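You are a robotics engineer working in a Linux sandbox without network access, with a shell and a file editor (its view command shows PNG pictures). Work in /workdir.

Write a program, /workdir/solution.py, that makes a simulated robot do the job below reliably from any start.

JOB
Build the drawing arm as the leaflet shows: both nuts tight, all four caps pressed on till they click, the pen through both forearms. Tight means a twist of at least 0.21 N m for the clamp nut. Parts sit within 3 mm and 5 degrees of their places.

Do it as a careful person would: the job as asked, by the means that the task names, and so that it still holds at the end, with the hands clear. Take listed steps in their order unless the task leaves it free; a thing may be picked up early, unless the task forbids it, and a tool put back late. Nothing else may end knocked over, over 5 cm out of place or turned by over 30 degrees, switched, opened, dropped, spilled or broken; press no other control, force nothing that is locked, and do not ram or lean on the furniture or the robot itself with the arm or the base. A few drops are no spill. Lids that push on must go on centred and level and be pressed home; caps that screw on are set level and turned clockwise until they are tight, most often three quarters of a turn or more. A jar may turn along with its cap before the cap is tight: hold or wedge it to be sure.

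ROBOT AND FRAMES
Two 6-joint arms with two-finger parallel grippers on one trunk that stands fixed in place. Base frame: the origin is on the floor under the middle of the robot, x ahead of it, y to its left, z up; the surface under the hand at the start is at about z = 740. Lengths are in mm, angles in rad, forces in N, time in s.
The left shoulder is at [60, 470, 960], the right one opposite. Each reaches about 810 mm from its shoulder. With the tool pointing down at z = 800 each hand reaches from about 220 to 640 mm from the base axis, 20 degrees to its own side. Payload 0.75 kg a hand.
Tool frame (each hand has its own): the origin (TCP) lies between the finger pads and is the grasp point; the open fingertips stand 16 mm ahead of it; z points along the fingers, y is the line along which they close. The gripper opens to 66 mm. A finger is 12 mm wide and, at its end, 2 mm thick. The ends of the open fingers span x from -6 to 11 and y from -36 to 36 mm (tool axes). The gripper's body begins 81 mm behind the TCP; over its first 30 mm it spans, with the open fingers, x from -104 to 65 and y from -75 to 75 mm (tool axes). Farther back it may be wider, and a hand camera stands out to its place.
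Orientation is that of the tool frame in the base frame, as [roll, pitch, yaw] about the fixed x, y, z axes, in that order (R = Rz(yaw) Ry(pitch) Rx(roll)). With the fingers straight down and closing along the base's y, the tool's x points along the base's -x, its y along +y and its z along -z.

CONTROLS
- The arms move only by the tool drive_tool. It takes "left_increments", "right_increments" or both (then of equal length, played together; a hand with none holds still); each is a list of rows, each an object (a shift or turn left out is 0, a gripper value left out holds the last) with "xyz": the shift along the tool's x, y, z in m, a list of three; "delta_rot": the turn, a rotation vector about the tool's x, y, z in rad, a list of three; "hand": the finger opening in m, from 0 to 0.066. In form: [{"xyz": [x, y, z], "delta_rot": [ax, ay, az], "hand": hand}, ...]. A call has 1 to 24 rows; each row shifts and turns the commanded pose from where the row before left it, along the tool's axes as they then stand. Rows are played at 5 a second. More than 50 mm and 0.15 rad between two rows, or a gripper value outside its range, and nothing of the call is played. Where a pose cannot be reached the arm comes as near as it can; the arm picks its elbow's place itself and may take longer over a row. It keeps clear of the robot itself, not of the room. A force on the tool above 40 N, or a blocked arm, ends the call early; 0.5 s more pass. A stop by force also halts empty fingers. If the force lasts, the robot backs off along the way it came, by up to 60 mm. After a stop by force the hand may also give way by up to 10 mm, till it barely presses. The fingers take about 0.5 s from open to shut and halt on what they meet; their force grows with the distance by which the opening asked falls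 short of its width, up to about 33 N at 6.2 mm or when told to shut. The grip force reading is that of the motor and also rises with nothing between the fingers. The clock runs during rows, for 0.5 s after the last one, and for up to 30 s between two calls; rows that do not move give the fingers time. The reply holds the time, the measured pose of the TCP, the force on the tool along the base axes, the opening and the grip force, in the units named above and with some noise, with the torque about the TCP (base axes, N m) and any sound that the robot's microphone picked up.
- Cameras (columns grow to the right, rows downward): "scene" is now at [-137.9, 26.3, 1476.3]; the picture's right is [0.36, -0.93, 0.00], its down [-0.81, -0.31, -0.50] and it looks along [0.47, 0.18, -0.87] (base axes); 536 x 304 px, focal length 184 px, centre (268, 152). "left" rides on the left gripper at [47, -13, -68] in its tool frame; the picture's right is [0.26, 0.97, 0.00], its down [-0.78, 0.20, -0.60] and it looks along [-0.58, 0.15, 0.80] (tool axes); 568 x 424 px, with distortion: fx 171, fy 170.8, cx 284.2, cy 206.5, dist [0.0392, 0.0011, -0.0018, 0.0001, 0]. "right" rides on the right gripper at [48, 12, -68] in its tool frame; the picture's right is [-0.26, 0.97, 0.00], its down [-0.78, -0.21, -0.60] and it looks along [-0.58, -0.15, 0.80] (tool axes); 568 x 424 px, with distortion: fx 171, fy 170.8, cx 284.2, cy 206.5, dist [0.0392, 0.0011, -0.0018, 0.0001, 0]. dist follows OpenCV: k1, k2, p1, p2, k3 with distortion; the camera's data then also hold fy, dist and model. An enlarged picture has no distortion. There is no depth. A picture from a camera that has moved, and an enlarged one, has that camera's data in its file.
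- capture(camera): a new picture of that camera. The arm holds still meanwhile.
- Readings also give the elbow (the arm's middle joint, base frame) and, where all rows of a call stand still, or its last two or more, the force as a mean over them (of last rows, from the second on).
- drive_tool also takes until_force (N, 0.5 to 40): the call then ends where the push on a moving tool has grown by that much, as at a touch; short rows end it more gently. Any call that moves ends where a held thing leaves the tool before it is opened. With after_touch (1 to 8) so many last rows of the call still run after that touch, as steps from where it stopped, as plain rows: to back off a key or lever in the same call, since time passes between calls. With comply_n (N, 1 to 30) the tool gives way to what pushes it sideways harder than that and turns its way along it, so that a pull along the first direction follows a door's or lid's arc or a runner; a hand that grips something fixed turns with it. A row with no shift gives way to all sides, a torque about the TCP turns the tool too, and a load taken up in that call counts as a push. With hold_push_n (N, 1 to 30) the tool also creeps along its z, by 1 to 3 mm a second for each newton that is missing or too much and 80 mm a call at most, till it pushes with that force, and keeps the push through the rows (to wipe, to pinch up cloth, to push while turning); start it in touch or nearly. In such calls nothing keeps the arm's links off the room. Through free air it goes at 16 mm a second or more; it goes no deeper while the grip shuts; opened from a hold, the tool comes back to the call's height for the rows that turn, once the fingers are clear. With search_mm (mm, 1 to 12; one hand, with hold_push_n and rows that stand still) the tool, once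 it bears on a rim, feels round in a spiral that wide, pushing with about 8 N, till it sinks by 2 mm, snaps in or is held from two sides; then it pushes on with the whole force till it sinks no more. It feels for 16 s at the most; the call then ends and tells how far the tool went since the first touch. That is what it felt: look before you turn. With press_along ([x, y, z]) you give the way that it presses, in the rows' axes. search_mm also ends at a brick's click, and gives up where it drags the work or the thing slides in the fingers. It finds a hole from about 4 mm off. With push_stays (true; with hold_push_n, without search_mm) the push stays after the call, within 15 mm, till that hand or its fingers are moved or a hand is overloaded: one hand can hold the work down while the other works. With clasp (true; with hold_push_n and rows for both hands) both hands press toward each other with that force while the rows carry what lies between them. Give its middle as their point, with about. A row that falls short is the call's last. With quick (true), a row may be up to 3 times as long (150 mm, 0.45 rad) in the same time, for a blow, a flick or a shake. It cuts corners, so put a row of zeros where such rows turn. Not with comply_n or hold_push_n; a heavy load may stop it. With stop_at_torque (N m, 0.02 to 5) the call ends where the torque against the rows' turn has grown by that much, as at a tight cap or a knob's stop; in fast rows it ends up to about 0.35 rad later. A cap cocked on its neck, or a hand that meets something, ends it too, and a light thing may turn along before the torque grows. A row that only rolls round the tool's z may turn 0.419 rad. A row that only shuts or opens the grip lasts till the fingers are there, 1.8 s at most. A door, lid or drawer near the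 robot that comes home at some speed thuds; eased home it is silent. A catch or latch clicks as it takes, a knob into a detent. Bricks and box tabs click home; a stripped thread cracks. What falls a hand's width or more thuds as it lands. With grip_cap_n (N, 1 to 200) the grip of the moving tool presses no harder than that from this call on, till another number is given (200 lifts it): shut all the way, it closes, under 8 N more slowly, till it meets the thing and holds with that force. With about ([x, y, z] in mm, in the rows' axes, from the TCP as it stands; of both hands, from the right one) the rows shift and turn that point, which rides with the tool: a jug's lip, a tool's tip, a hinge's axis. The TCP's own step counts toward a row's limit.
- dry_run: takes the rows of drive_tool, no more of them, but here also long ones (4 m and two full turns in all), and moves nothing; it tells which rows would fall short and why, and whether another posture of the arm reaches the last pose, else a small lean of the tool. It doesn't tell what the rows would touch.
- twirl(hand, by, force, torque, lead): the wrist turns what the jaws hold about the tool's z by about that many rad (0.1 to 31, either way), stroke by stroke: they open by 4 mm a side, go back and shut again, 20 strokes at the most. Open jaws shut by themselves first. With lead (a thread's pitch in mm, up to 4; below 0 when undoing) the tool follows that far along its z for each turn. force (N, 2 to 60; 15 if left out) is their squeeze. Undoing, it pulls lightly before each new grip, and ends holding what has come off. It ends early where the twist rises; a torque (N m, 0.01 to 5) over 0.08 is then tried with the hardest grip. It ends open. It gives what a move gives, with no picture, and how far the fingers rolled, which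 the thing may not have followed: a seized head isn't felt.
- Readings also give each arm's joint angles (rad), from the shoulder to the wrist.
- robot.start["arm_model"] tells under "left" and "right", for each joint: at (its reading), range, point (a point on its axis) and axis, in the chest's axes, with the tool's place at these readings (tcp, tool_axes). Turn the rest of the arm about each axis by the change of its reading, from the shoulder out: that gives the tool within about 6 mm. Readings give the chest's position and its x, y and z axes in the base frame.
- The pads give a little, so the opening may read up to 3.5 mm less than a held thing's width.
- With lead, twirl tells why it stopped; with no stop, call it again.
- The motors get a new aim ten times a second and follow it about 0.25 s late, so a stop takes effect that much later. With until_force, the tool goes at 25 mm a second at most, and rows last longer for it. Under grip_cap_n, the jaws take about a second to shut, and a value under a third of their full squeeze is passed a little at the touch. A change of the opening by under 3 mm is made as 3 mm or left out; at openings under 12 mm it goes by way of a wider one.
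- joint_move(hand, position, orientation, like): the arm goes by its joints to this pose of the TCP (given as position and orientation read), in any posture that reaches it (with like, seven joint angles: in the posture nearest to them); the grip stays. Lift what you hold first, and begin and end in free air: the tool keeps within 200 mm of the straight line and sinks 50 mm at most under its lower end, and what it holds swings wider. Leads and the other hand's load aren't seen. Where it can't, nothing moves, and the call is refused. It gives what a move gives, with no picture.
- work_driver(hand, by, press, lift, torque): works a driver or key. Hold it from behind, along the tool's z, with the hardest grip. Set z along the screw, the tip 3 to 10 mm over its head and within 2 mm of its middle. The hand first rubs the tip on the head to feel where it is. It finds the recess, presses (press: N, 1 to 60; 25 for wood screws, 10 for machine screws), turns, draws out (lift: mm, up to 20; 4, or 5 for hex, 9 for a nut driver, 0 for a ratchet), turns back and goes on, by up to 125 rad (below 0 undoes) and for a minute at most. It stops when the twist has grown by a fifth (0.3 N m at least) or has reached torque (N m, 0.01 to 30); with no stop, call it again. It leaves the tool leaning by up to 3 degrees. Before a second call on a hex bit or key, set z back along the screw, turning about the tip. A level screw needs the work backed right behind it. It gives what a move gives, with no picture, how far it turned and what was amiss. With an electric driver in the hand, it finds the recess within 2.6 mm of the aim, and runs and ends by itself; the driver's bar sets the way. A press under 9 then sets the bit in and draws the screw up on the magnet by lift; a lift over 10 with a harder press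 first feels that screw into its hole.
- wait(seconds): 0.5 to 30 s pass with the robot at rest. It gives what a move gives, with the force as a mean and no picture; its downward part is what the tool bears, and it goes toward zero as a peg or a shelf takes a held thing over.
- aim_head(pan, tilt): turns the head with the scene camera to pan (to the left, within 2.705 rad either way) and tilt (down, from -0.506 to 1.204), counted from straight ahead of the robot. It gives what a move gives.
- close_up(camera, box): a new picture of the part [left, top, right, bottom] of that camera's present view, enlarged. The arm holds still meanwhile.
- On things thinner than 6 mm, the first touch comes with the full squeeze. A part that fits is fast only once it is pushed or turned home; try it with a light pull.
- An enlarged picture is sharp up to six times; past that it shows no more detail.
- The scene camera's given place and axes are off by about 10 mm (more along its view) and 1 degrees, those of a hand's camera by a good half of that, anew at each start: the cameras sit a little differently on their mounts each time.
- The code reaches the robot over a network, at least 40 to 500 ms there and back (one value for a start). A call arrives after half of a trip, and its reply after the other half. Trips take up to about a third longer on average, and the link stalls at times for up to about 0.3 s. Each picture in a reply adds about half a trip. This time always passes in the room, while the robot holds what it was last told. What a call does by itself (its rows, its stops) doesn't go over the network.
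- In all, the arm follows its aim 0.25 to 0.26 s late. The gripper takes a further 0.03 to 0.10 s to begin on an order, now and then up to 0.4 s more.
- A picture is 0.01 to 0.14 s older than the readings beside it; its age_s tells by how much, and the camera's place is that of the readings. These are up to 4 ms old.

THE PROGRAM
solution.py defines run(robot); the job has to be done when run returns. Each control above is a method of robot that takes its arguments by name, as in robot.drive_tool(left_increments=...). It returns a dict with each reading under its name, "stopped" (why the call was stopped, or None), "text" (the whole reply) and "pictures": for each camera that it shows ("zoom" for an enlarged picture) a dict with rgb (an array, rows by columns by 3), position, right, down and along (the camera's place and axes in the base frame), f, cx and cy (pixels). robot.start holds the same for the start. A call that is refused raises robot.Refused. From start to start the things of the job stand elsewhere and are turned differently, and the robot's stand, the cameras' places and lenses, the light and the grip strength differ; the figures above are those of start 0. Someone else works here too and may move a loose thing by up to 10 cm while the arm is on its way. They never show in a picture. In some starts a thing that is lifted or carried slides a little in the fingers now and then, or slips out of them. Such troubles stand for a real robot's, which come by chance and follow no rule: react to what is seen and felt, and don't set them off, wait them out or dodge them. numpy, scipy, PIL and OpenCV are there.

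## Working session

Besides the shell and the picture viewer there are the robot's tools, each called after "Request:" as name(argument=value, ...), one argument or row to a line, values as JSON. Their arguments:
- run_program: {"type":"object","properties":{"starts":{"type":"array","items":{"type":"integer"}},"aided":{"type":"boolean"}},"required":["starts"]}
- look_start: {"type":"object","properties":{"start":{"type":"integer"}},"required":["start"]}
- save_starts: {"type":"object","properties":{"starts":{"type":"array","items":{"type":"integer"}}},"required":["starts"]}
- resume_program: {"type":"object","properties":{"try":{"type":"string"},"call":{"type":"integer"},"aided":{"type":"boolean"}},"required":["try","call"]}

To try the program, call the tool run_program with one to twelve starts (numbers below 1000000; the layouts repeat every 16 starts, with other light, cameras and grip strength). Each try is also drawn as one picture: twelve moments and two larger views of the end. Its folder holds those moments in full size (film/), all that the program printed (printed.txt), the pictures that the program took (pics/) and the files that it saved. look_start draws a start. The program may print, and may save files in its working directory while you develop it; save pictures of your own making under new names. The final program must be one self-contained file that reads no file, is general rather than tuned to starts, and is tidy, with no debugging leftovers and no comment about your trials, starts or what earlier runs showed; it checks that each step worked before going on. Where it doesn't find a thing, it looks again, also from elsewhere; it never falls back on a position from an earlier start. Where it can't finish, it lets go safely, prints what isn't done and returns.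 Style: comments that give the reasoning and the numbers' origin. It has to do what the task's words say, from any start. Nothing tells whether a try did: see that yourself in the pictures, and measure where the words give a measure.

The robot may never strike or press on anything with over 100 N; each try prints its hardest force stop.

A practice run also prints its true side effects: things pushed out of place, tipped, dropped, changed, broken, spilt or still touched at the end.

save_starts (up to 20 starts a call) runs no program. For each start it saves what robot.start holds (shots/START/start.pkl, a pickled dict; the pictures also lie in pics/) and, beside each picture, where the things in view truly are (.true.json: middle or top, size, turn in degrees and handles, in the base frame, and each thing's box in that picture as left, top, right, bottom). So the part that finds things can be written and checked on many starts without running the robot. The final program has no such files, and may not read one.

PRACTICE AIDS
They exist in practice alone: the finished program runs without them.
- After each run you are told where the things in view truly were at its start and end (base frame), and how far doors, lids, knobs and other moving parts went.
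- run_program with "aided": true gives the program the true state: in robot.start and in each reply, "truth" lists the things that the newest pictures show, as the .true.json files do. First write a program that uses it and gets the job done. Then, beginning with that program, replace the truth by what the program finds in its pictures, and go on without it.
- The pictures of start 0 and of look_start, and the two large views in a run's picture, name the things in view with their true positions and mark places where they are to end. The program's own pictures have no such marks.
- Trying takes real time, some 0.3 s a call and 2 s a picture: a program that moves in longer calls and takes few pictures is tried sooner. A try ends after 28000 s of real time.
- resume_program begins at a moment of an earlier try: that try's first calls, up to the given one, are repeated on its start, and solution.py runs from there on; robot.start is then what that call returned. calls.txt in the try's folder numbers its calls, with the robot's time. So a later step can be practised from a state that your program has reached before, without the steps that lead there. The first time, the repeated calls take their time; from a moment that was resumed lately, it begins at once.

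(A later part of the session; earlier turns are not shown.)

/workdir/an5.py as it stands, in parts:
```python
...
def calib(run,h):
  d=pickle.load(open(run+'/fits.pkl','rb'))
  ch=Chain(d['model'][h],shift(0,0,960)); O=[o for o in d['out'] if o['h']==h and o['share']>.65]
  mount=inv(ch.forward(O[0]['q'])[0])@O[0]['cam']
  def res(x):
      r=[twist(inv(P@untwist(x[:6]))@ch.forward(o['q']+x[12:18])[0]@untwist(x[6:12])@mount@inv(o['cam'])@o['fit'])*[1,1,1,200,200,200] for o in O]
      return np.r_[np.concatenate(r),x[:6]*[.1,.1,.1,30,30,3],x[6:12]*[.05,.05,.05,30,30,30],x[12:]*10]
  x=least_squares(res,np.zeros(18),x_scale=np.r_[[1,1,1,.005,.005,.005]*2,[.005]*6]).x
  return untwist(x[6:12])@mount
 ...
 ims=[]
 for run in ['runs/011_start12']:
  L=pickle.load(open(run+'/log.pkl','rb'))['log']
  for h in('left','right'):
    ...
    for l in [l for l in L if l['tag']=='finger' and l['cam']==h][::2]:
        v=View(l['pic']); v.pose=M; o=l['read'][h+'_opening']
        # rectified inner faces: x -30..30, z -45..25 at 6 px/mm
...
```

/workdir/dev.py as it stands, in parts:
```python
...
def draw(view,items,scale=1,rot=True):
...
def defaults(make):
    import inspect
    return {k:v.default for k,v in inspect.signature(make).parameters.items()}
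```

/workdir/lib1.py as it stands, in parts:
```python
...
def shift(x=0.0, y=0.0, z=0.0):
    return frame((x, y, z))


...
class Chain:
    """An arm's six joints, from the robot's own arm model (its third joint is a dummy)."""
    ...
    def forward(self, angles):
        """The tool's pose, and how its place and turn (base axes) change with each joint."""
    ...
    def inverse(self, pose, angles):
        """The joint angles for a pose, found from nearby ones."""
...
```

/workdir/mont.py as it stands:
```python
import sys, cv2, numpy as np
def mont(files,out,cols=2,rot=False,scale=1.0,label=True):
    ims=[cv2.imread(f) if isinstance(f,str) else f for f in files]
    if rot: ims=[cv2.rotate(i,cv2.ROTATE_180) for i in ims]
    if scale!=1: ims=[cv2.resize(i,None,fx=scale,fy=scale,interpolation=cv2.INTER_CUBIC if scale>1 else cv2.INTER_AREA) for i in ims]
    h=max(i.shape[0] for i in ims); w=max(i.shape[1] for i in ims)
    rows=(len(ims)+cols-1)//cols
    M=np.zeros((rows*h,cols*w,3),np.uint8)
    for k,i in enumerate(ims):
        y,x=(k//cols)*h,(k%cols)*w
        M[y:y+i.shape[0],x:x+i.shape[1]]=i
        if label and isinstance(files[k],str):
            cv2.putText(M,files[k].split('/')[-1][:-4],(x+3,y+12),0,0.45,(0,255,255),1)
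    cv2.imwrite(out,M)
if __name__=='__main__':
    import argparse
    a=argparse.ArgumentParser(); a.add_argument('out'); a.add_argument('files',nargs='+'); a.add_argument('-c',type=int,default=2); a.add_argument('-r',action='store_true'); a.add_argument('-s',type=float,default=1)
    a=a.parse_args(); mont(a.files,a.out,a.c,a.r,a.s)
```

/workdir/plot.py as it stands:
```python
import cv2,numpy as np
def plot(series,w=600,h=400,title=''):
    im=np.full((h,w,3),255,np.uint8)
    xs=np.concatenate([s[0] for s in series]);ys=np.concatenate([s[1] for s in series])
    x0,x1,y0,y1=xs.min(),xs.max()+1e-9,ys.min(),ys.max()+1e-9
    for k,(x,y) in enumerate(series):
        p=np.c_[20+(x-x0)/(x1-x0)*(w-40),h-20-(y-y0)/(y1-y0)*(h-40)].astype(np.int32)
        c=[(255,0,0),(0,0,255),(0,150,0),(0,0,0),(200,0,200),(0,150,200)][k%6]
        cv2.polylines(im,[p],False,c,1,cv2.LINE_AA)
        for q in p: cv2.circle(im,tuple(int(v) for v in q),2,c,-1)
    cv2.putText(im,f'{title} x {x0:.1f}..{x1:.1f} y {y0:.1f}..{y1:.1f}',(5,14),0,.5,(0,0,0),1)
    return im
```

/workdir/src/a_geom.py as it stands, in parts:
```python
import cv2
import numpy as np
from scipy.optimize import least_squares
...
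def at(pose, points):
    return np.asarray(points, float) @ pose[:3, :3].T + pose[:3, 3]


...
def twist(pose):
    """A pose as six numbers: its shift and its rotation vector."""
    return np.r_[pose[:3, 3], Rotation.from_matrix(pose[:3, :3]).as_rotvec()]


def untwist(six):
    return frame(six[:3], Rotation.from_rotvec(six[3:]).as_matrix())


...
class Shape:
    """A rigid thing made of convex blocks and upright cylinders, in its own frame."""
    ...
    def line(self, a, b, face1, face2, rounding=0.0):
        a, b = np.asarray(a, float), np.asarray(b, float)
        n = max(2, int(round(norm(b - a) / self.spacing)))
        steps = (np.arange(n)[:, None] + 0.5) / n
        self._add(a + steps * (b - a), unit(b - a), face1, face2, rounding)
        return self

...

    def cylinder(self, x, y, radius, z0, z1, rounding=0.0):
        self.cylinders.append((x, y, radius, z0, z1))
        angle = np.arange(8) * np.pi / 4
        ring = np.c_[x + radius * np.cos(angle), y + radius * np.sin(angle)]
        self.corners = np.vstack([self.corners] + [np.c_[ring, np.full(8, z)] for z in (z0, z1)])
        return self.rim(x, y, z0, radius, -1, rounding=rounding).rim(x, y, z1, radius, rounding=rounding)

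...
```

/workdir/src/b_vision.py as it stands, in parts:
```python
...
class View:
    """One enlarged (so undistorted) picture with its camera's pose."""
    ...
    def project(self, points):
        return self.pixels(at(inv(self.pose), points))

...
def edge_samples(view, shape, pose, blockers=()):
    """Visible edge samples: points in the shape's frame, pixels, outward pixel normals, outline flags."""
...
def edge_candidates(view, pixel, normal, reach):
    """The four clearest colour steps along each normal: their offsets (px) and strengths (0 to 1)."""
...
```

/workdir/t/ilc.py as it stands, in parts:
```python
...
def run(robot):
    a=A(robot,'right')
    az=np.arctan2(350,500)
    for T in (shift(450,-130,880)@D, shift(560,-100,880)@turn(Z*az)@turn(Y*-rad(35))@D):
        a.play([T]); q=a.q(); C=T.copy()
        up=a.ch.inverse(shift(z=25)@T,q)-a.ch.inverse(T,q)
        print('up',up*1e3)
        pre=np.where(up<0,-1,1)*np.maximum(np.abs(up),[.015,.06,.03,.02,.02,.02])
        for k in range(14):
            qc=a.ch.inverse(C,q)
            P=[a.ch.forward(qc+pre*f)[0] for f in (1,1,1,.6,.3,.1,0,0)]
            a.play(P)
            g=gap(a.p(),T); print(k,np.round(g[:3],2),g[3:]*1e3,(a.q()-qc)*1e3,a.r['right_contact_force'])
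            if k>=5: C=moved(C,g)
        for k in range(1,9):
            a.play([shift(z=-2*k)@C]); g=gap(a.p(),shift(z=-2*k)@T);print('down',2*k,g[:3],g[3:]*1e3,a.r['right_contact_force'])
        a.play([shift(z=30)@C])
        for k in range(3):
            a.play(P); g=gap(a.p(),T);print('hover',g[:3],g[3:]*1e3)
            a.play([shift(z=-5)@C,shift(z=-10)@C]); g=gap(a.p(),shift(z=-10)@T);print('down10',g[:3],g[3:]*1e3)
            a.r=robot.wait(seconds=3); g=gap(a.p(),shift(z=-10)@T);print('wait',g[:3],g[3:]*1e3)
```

View /workdir/v/a.png

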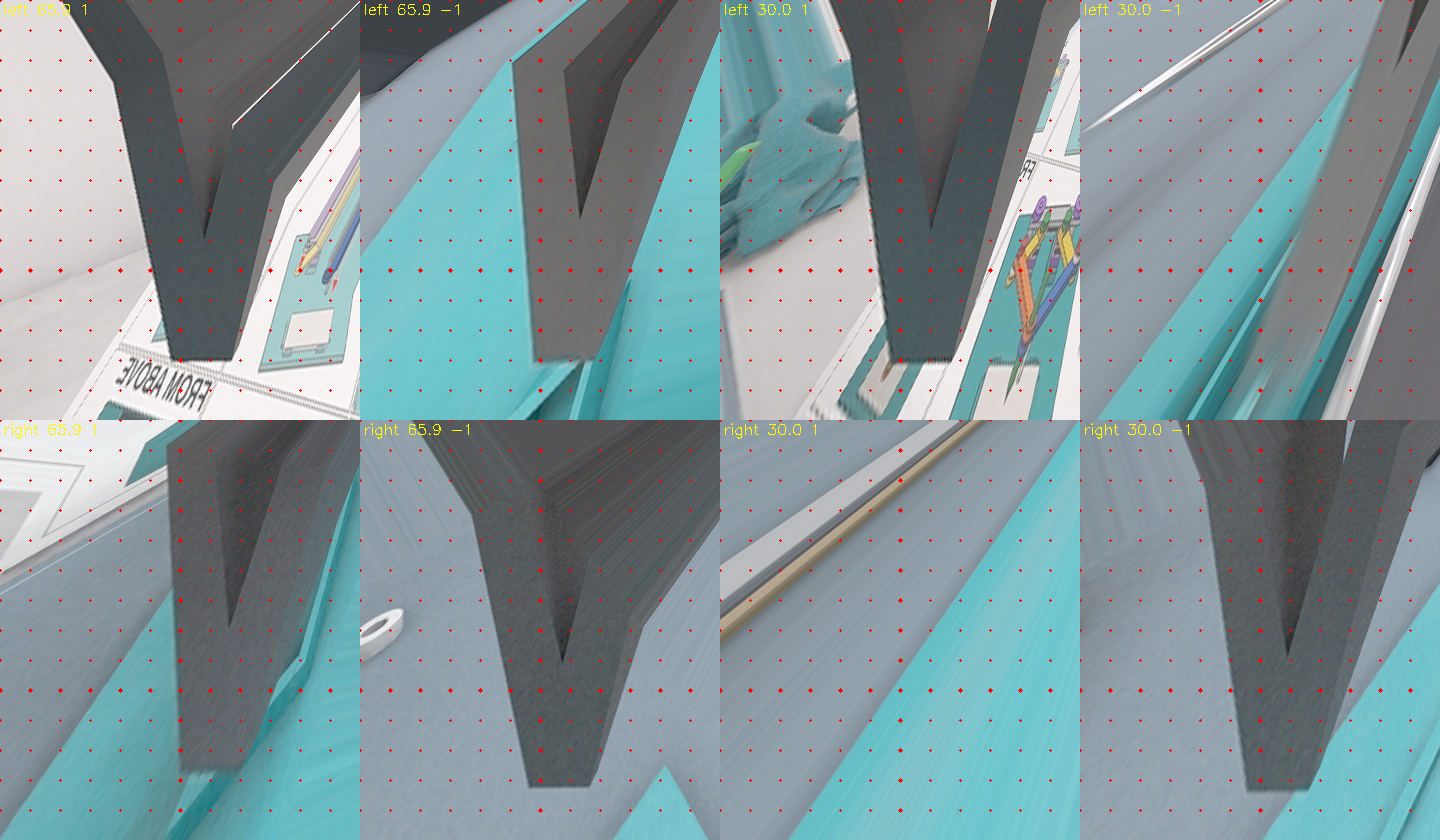

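```bash
cd /workdir; python3 - <<'E'
s=open('src/a_geom.py').read()
s=s.replace('''    def cylinder(self, x, y, radius, z0, z1, rounding=0.0):''','''    def taper(self, foot, head):
        """A convex solid between two polygons with as many corners each."""
        corners, n = np.vstack([foot, head]).astype(float), len(foot)
        faces = [list(range(n)), list(range(n, 2 * n))] + [[k, (k + 1) % n, n + (k + 1) % n, n + k] for k in range(n)]
        normals = np.array([np.linalg.svd(corners[f] - corners[f].mean(0))[2][2] for f in faces])
        normals *= np.sign(((np.array([corners[f].mean(0) for f in faces]) - corners.mean(0)) * normals).sum(1))[:, None]
        for i, j in itertools.combinations(range(n + 2), 2):
            shared = sorted(set(faces[i]) & set(faces[j]))
            if len(shared) == 2:
                self.line(*corners[shared], normals[i], normals[j])
        self.blocks.append((normals, (corners @ normals.T).max(0)))
        self.corners = np.vstack([self.corners, corners])
        return self

    def cylinder(self, x, y, radius, z0, z1, rounding=0.0):''').replace('import cv2\n','import itertools\n\nimport cv2\n')
open('src/a_geom.py','w').write(s)
E
cat > an6.py <<'E'
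from an5 import *
def fingers(o,x0=-1.5,x1=8.5,zt=15,xb=-10,xf=20,c0=0,c1=0,t0=1,t1=13):
    sh=Shape(1)
    for s in(1,-1):
        y=o/2+c0; y1=o/2+c1
        sh.taper([(x0,s*y,zt),(x1,s*y,zt),(x1,s*(y+t0),zt),(x0,s*(y+t0),zt)],[(xb,s*y1,-35),(xf,s*y1,-35),(xf,s*(y1+t1),-35),(xb,s*(y1+t1),-35)])
    return sh
from scipy.spatial import cKDTree
items=[]; M=[]
for run in ['runs/011_start12','runs/011_start28']:
  L=pickle.load(open(run+'/log.pkl','rb'))['log']
  for h in('left','right'):
    M.append(calib(run,h))
    for l in [l for l in L if l['tag']=='finger' and l['cam']==h]:
        v=View(l['pic']); v.pose=M[-1]; items.append((v,l['read'][h+'_opening'],len(M)-1))
dims=defaults(fingers); dims.pop('o'); free=list(dims); poses=[np.eye(4)]*4
for reach in (16,12,8,8,6,4,4,3,3,2,2):
    H=np.zeros((len(free)+24,)*2); g=np.zeros(len(H))
    for v,o,k in items:
        p=poses[k]; pt,px,n,ol=edge_samples(v,fingers(o,**dims),p)
        pl,st=edge_candidates(v,px,n,reach); st=st*np.where(ol,1,.3)[:,None]
        w=st*np.exp(-.5*(pl/max(reach/3,.7))**2); w/=w.sum(1,keepdims=True)+.15
        J=np.zeros((len(pt),len(H)))
        for j,name in enumerate(free):
            d=dict(dims); d[name]+=0.02
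            pt2,px2,_,_=edge_samples(v,fingers(o,**d),p); dist,idx=cKDTree(pt2).query(pt)
            J[:,j]=np.where(dist<0.1,((px2[idx]-px)*n).sum(1)/0.02,0)
        for j in range(6):
            e=np.zeros(6); e[j]=1e-3 if j<3 else 1e-5
            J[:,len(free)+6*k+j]=((v.project(at(p@untwist(e),pt))-px)*n).sum(1)/e[j]
        H+=J.T@(J*w.sum(1,keepdims=True)); g+=J.T@(w*pl).sum(1)
    W=1/np.square([.3,.3,.3,.002,.002,.01]*4)
    H+=np.diag([.3]*len(free)+list(W)); g[len(free):]-=W*np.concatenate([twist(p) for p in poses])
    x=np.linalg.solve(H,g)
    for j,name in enumerate(free): dims[name]+=x[j]
    poses=[p@untwist(x[len(free)+6*k:][:6]) for k,p in enumerate(poses)]
print({k:round(v,2) for k,v in dims.items()})
for p in poses: print(np.round(twist(p)*[1,1,1,1e3,1e3,1e3],2))
mont([draw(v,[(fingers(o,**dims),poses[k])]) for v,o,k in items[:8:2]+items[8::4]],'v/a.png',3)
E
python3 an6.py
```

```text
{'x0': np.float64(-1.55), 'x1': np.float64(8.18), 'zt': np.float64(15.15), 'xb': np.float64(-11.26), 'xf': np.float64(21.21), 'c0': np.float64(0.18), 'c1': np.float64(0.65), 't0': np.float64(2.54), 't1': np.float64(13.74)}
[ 0.02  0.    0.85  0.05 -4.33  8.63]
[ -0.12   0.09   1.22 -13.3    9.14 -12.82]
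[  0.19  -0.04   0.43   1.65 -11.35  10.72]
[ -0.07   0.14   1.06 -10.42   4.07 -12.35]
```

View /workdir/v/a.png

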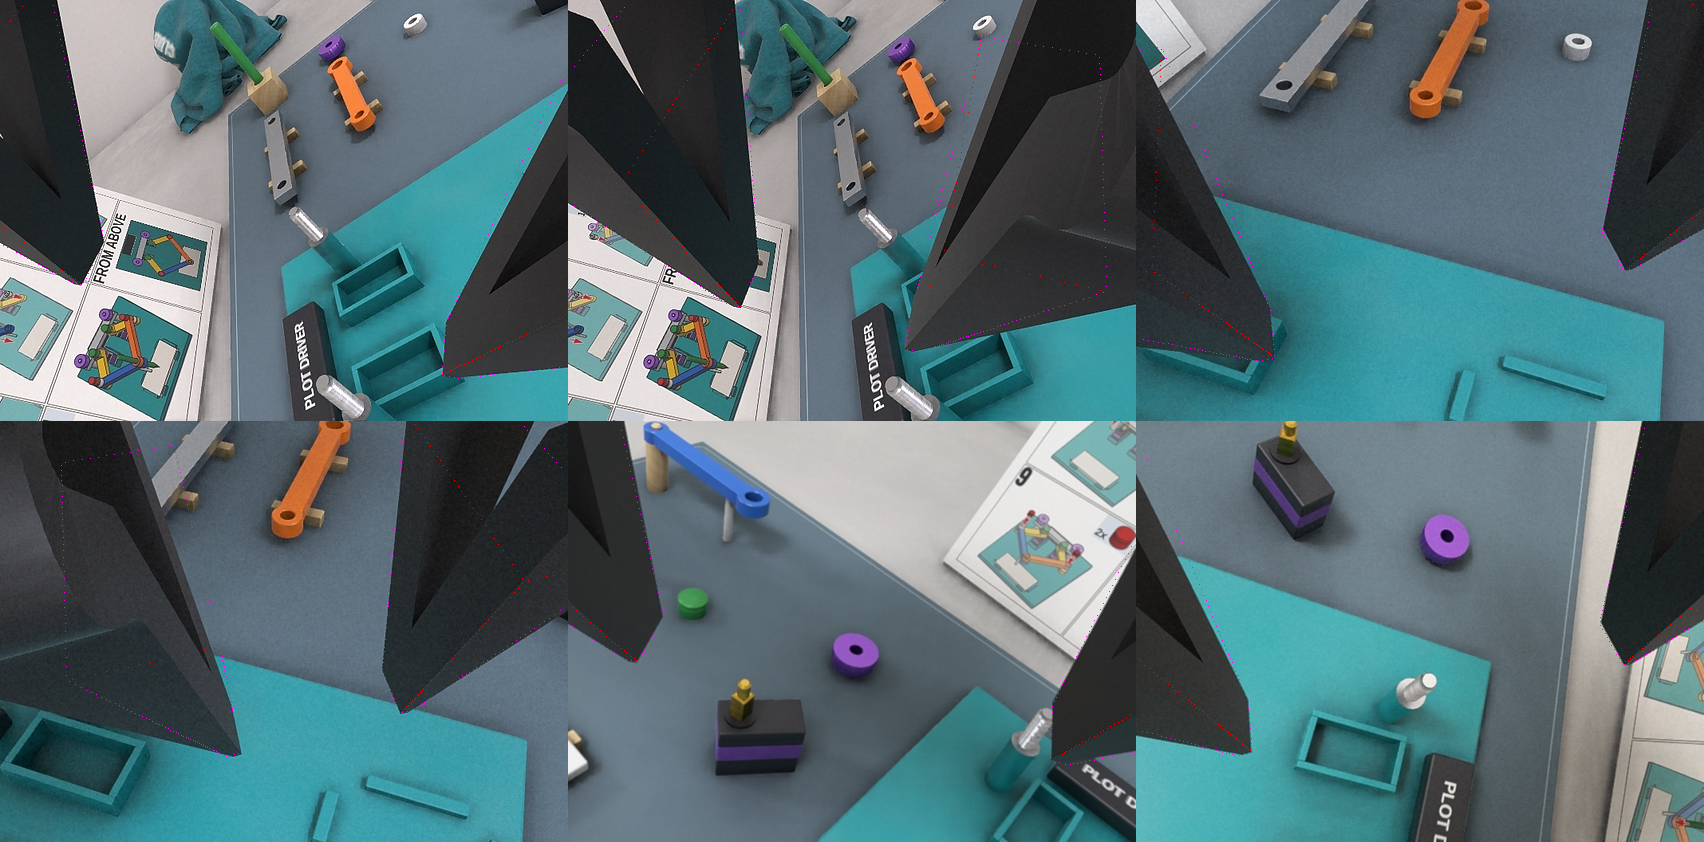

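```bash
cd /workdir
cat > an7.py <<'E'
from dev import *
from plot import plot
np.set_printoptions(suppress=True,linewidth=200,precision=1)
ims=[]
def scat(series,w=400,h=300,title=''):
    im=np.full((h,w,3),255,np.uint8)
    xs=np.concatenate([s[0] for s in series]);ys=np.concatenate([s[1] for s in series])
    x0,x1,y0,y1=xs.min(),xs.max()+1e-9,ys.min(),ys.max()+1e-9
    for k,(x,y) in enumerate(series):
        for a,b in zip(x,y): cv2.circle(im,(int(20+(a-x0)/(x1-x0)*(w-40)),int(h-20-(b-y0)/(y1-y0)*(h-50))),3,[(255,0,0),(0,0,255),(255,200,0),(0,150,255)][k%4],-1)
    cv2.putText(im,f'{title} x {x0:.2f}..{x1:.2f} y {y0:.1f}..{y1:.1f}',(5,14),0,.45,(0,0,0),1); return im
R={}
for h in('left','right'):
  rows=[]
  for run in ('runs/011_start12','runs/011_start28'):
    d=pickle.load(open(run+'/fits.pkl','rb')); ch=Chain(d['model'][h],shift(0,0,960)); prev=None
    for o in [o for o in d['out'] if o['h']==h]:
        q=o['q']; qc=ch.inverse(o['cmd'],q); T,J=ch.forward(q)
        com=at(T,[0,0,-110]); lever=-(J[:3]+np.cross(J[3:].T,com-T[:3,3]).T)[2]/100
        w=np.r_[np.array(o['read'][h+'_contact_force'])/1000,o['read'][h+'_moment']]
        if prev is not None: rows.append(np.array([(q-qc)*1e3,q-prev,lever,J.T@w]))
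        prev=q
  R[h]=np.array(rows)
for j in range(6):
    S=[];S2=[]
    for h in R:
        r=R[h][:,:,j]
        for m in (r[:,1]>.05,r[:,1]<-.05): S.append((r[m,2],r[m,0])); S2.append((r[m,3],r[m,0]))
    ims.append(scat(S,title=f'j{j} off vs lever')); ims.append(scat(S2,title=f'j{j} off vs torque'))
mont(ims,'v/a.png',4)
E
python3 an7.py
```

```text
(no output)
```

View /workdir/v/a.png

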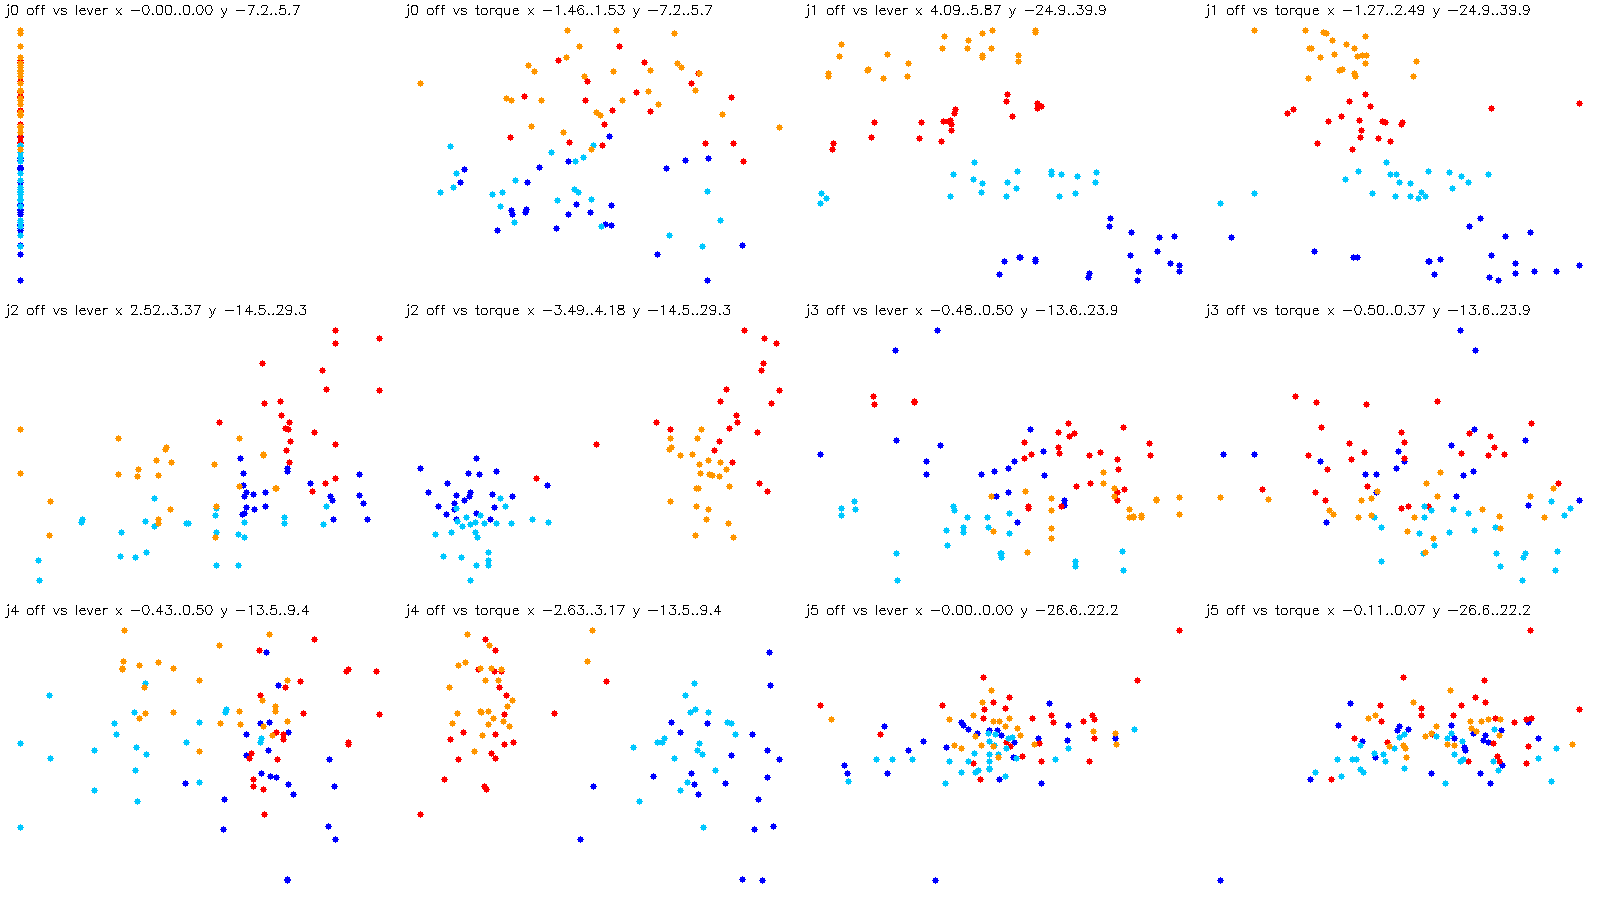

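```bash
cd /workdir; python3 -c "
from dev import *
L=pickle.load(open('runs/005_start12/log.pkl','rb'))
mont([cv2.rotate(L[k]['pic']['rgb'][...,::-1].copy(),cv2.ROTATE_180) for k in (9,10,12,13,14,16,17,21,23)],'v/a.png',3)
print([(i,l['tag']) for i,l in enumerate(L)])
"
```

```text
[(0, 'base top'), (1, 'base far'), (2, 'base near'), (3, 'base far front'), (4, 'base far side'), (5, 'stud'), (6, 'base near side'), (7, 'bar'), (8, 'orange'), (9, 'orange bar'), (10, 'pen'), (11, 'nut'), (12, 'nut'), (13, 'ring'), (14, 'cap'), (15, 'servo'), (16, 'servo'), (17, 'servo'), (18, 'slate'), (19, 'slate'), (20, 'upper'), (21, 'upper'), (22, 'blue'), (23, 'blue'), (24, 'servo'), (25, 'gcap')]
```

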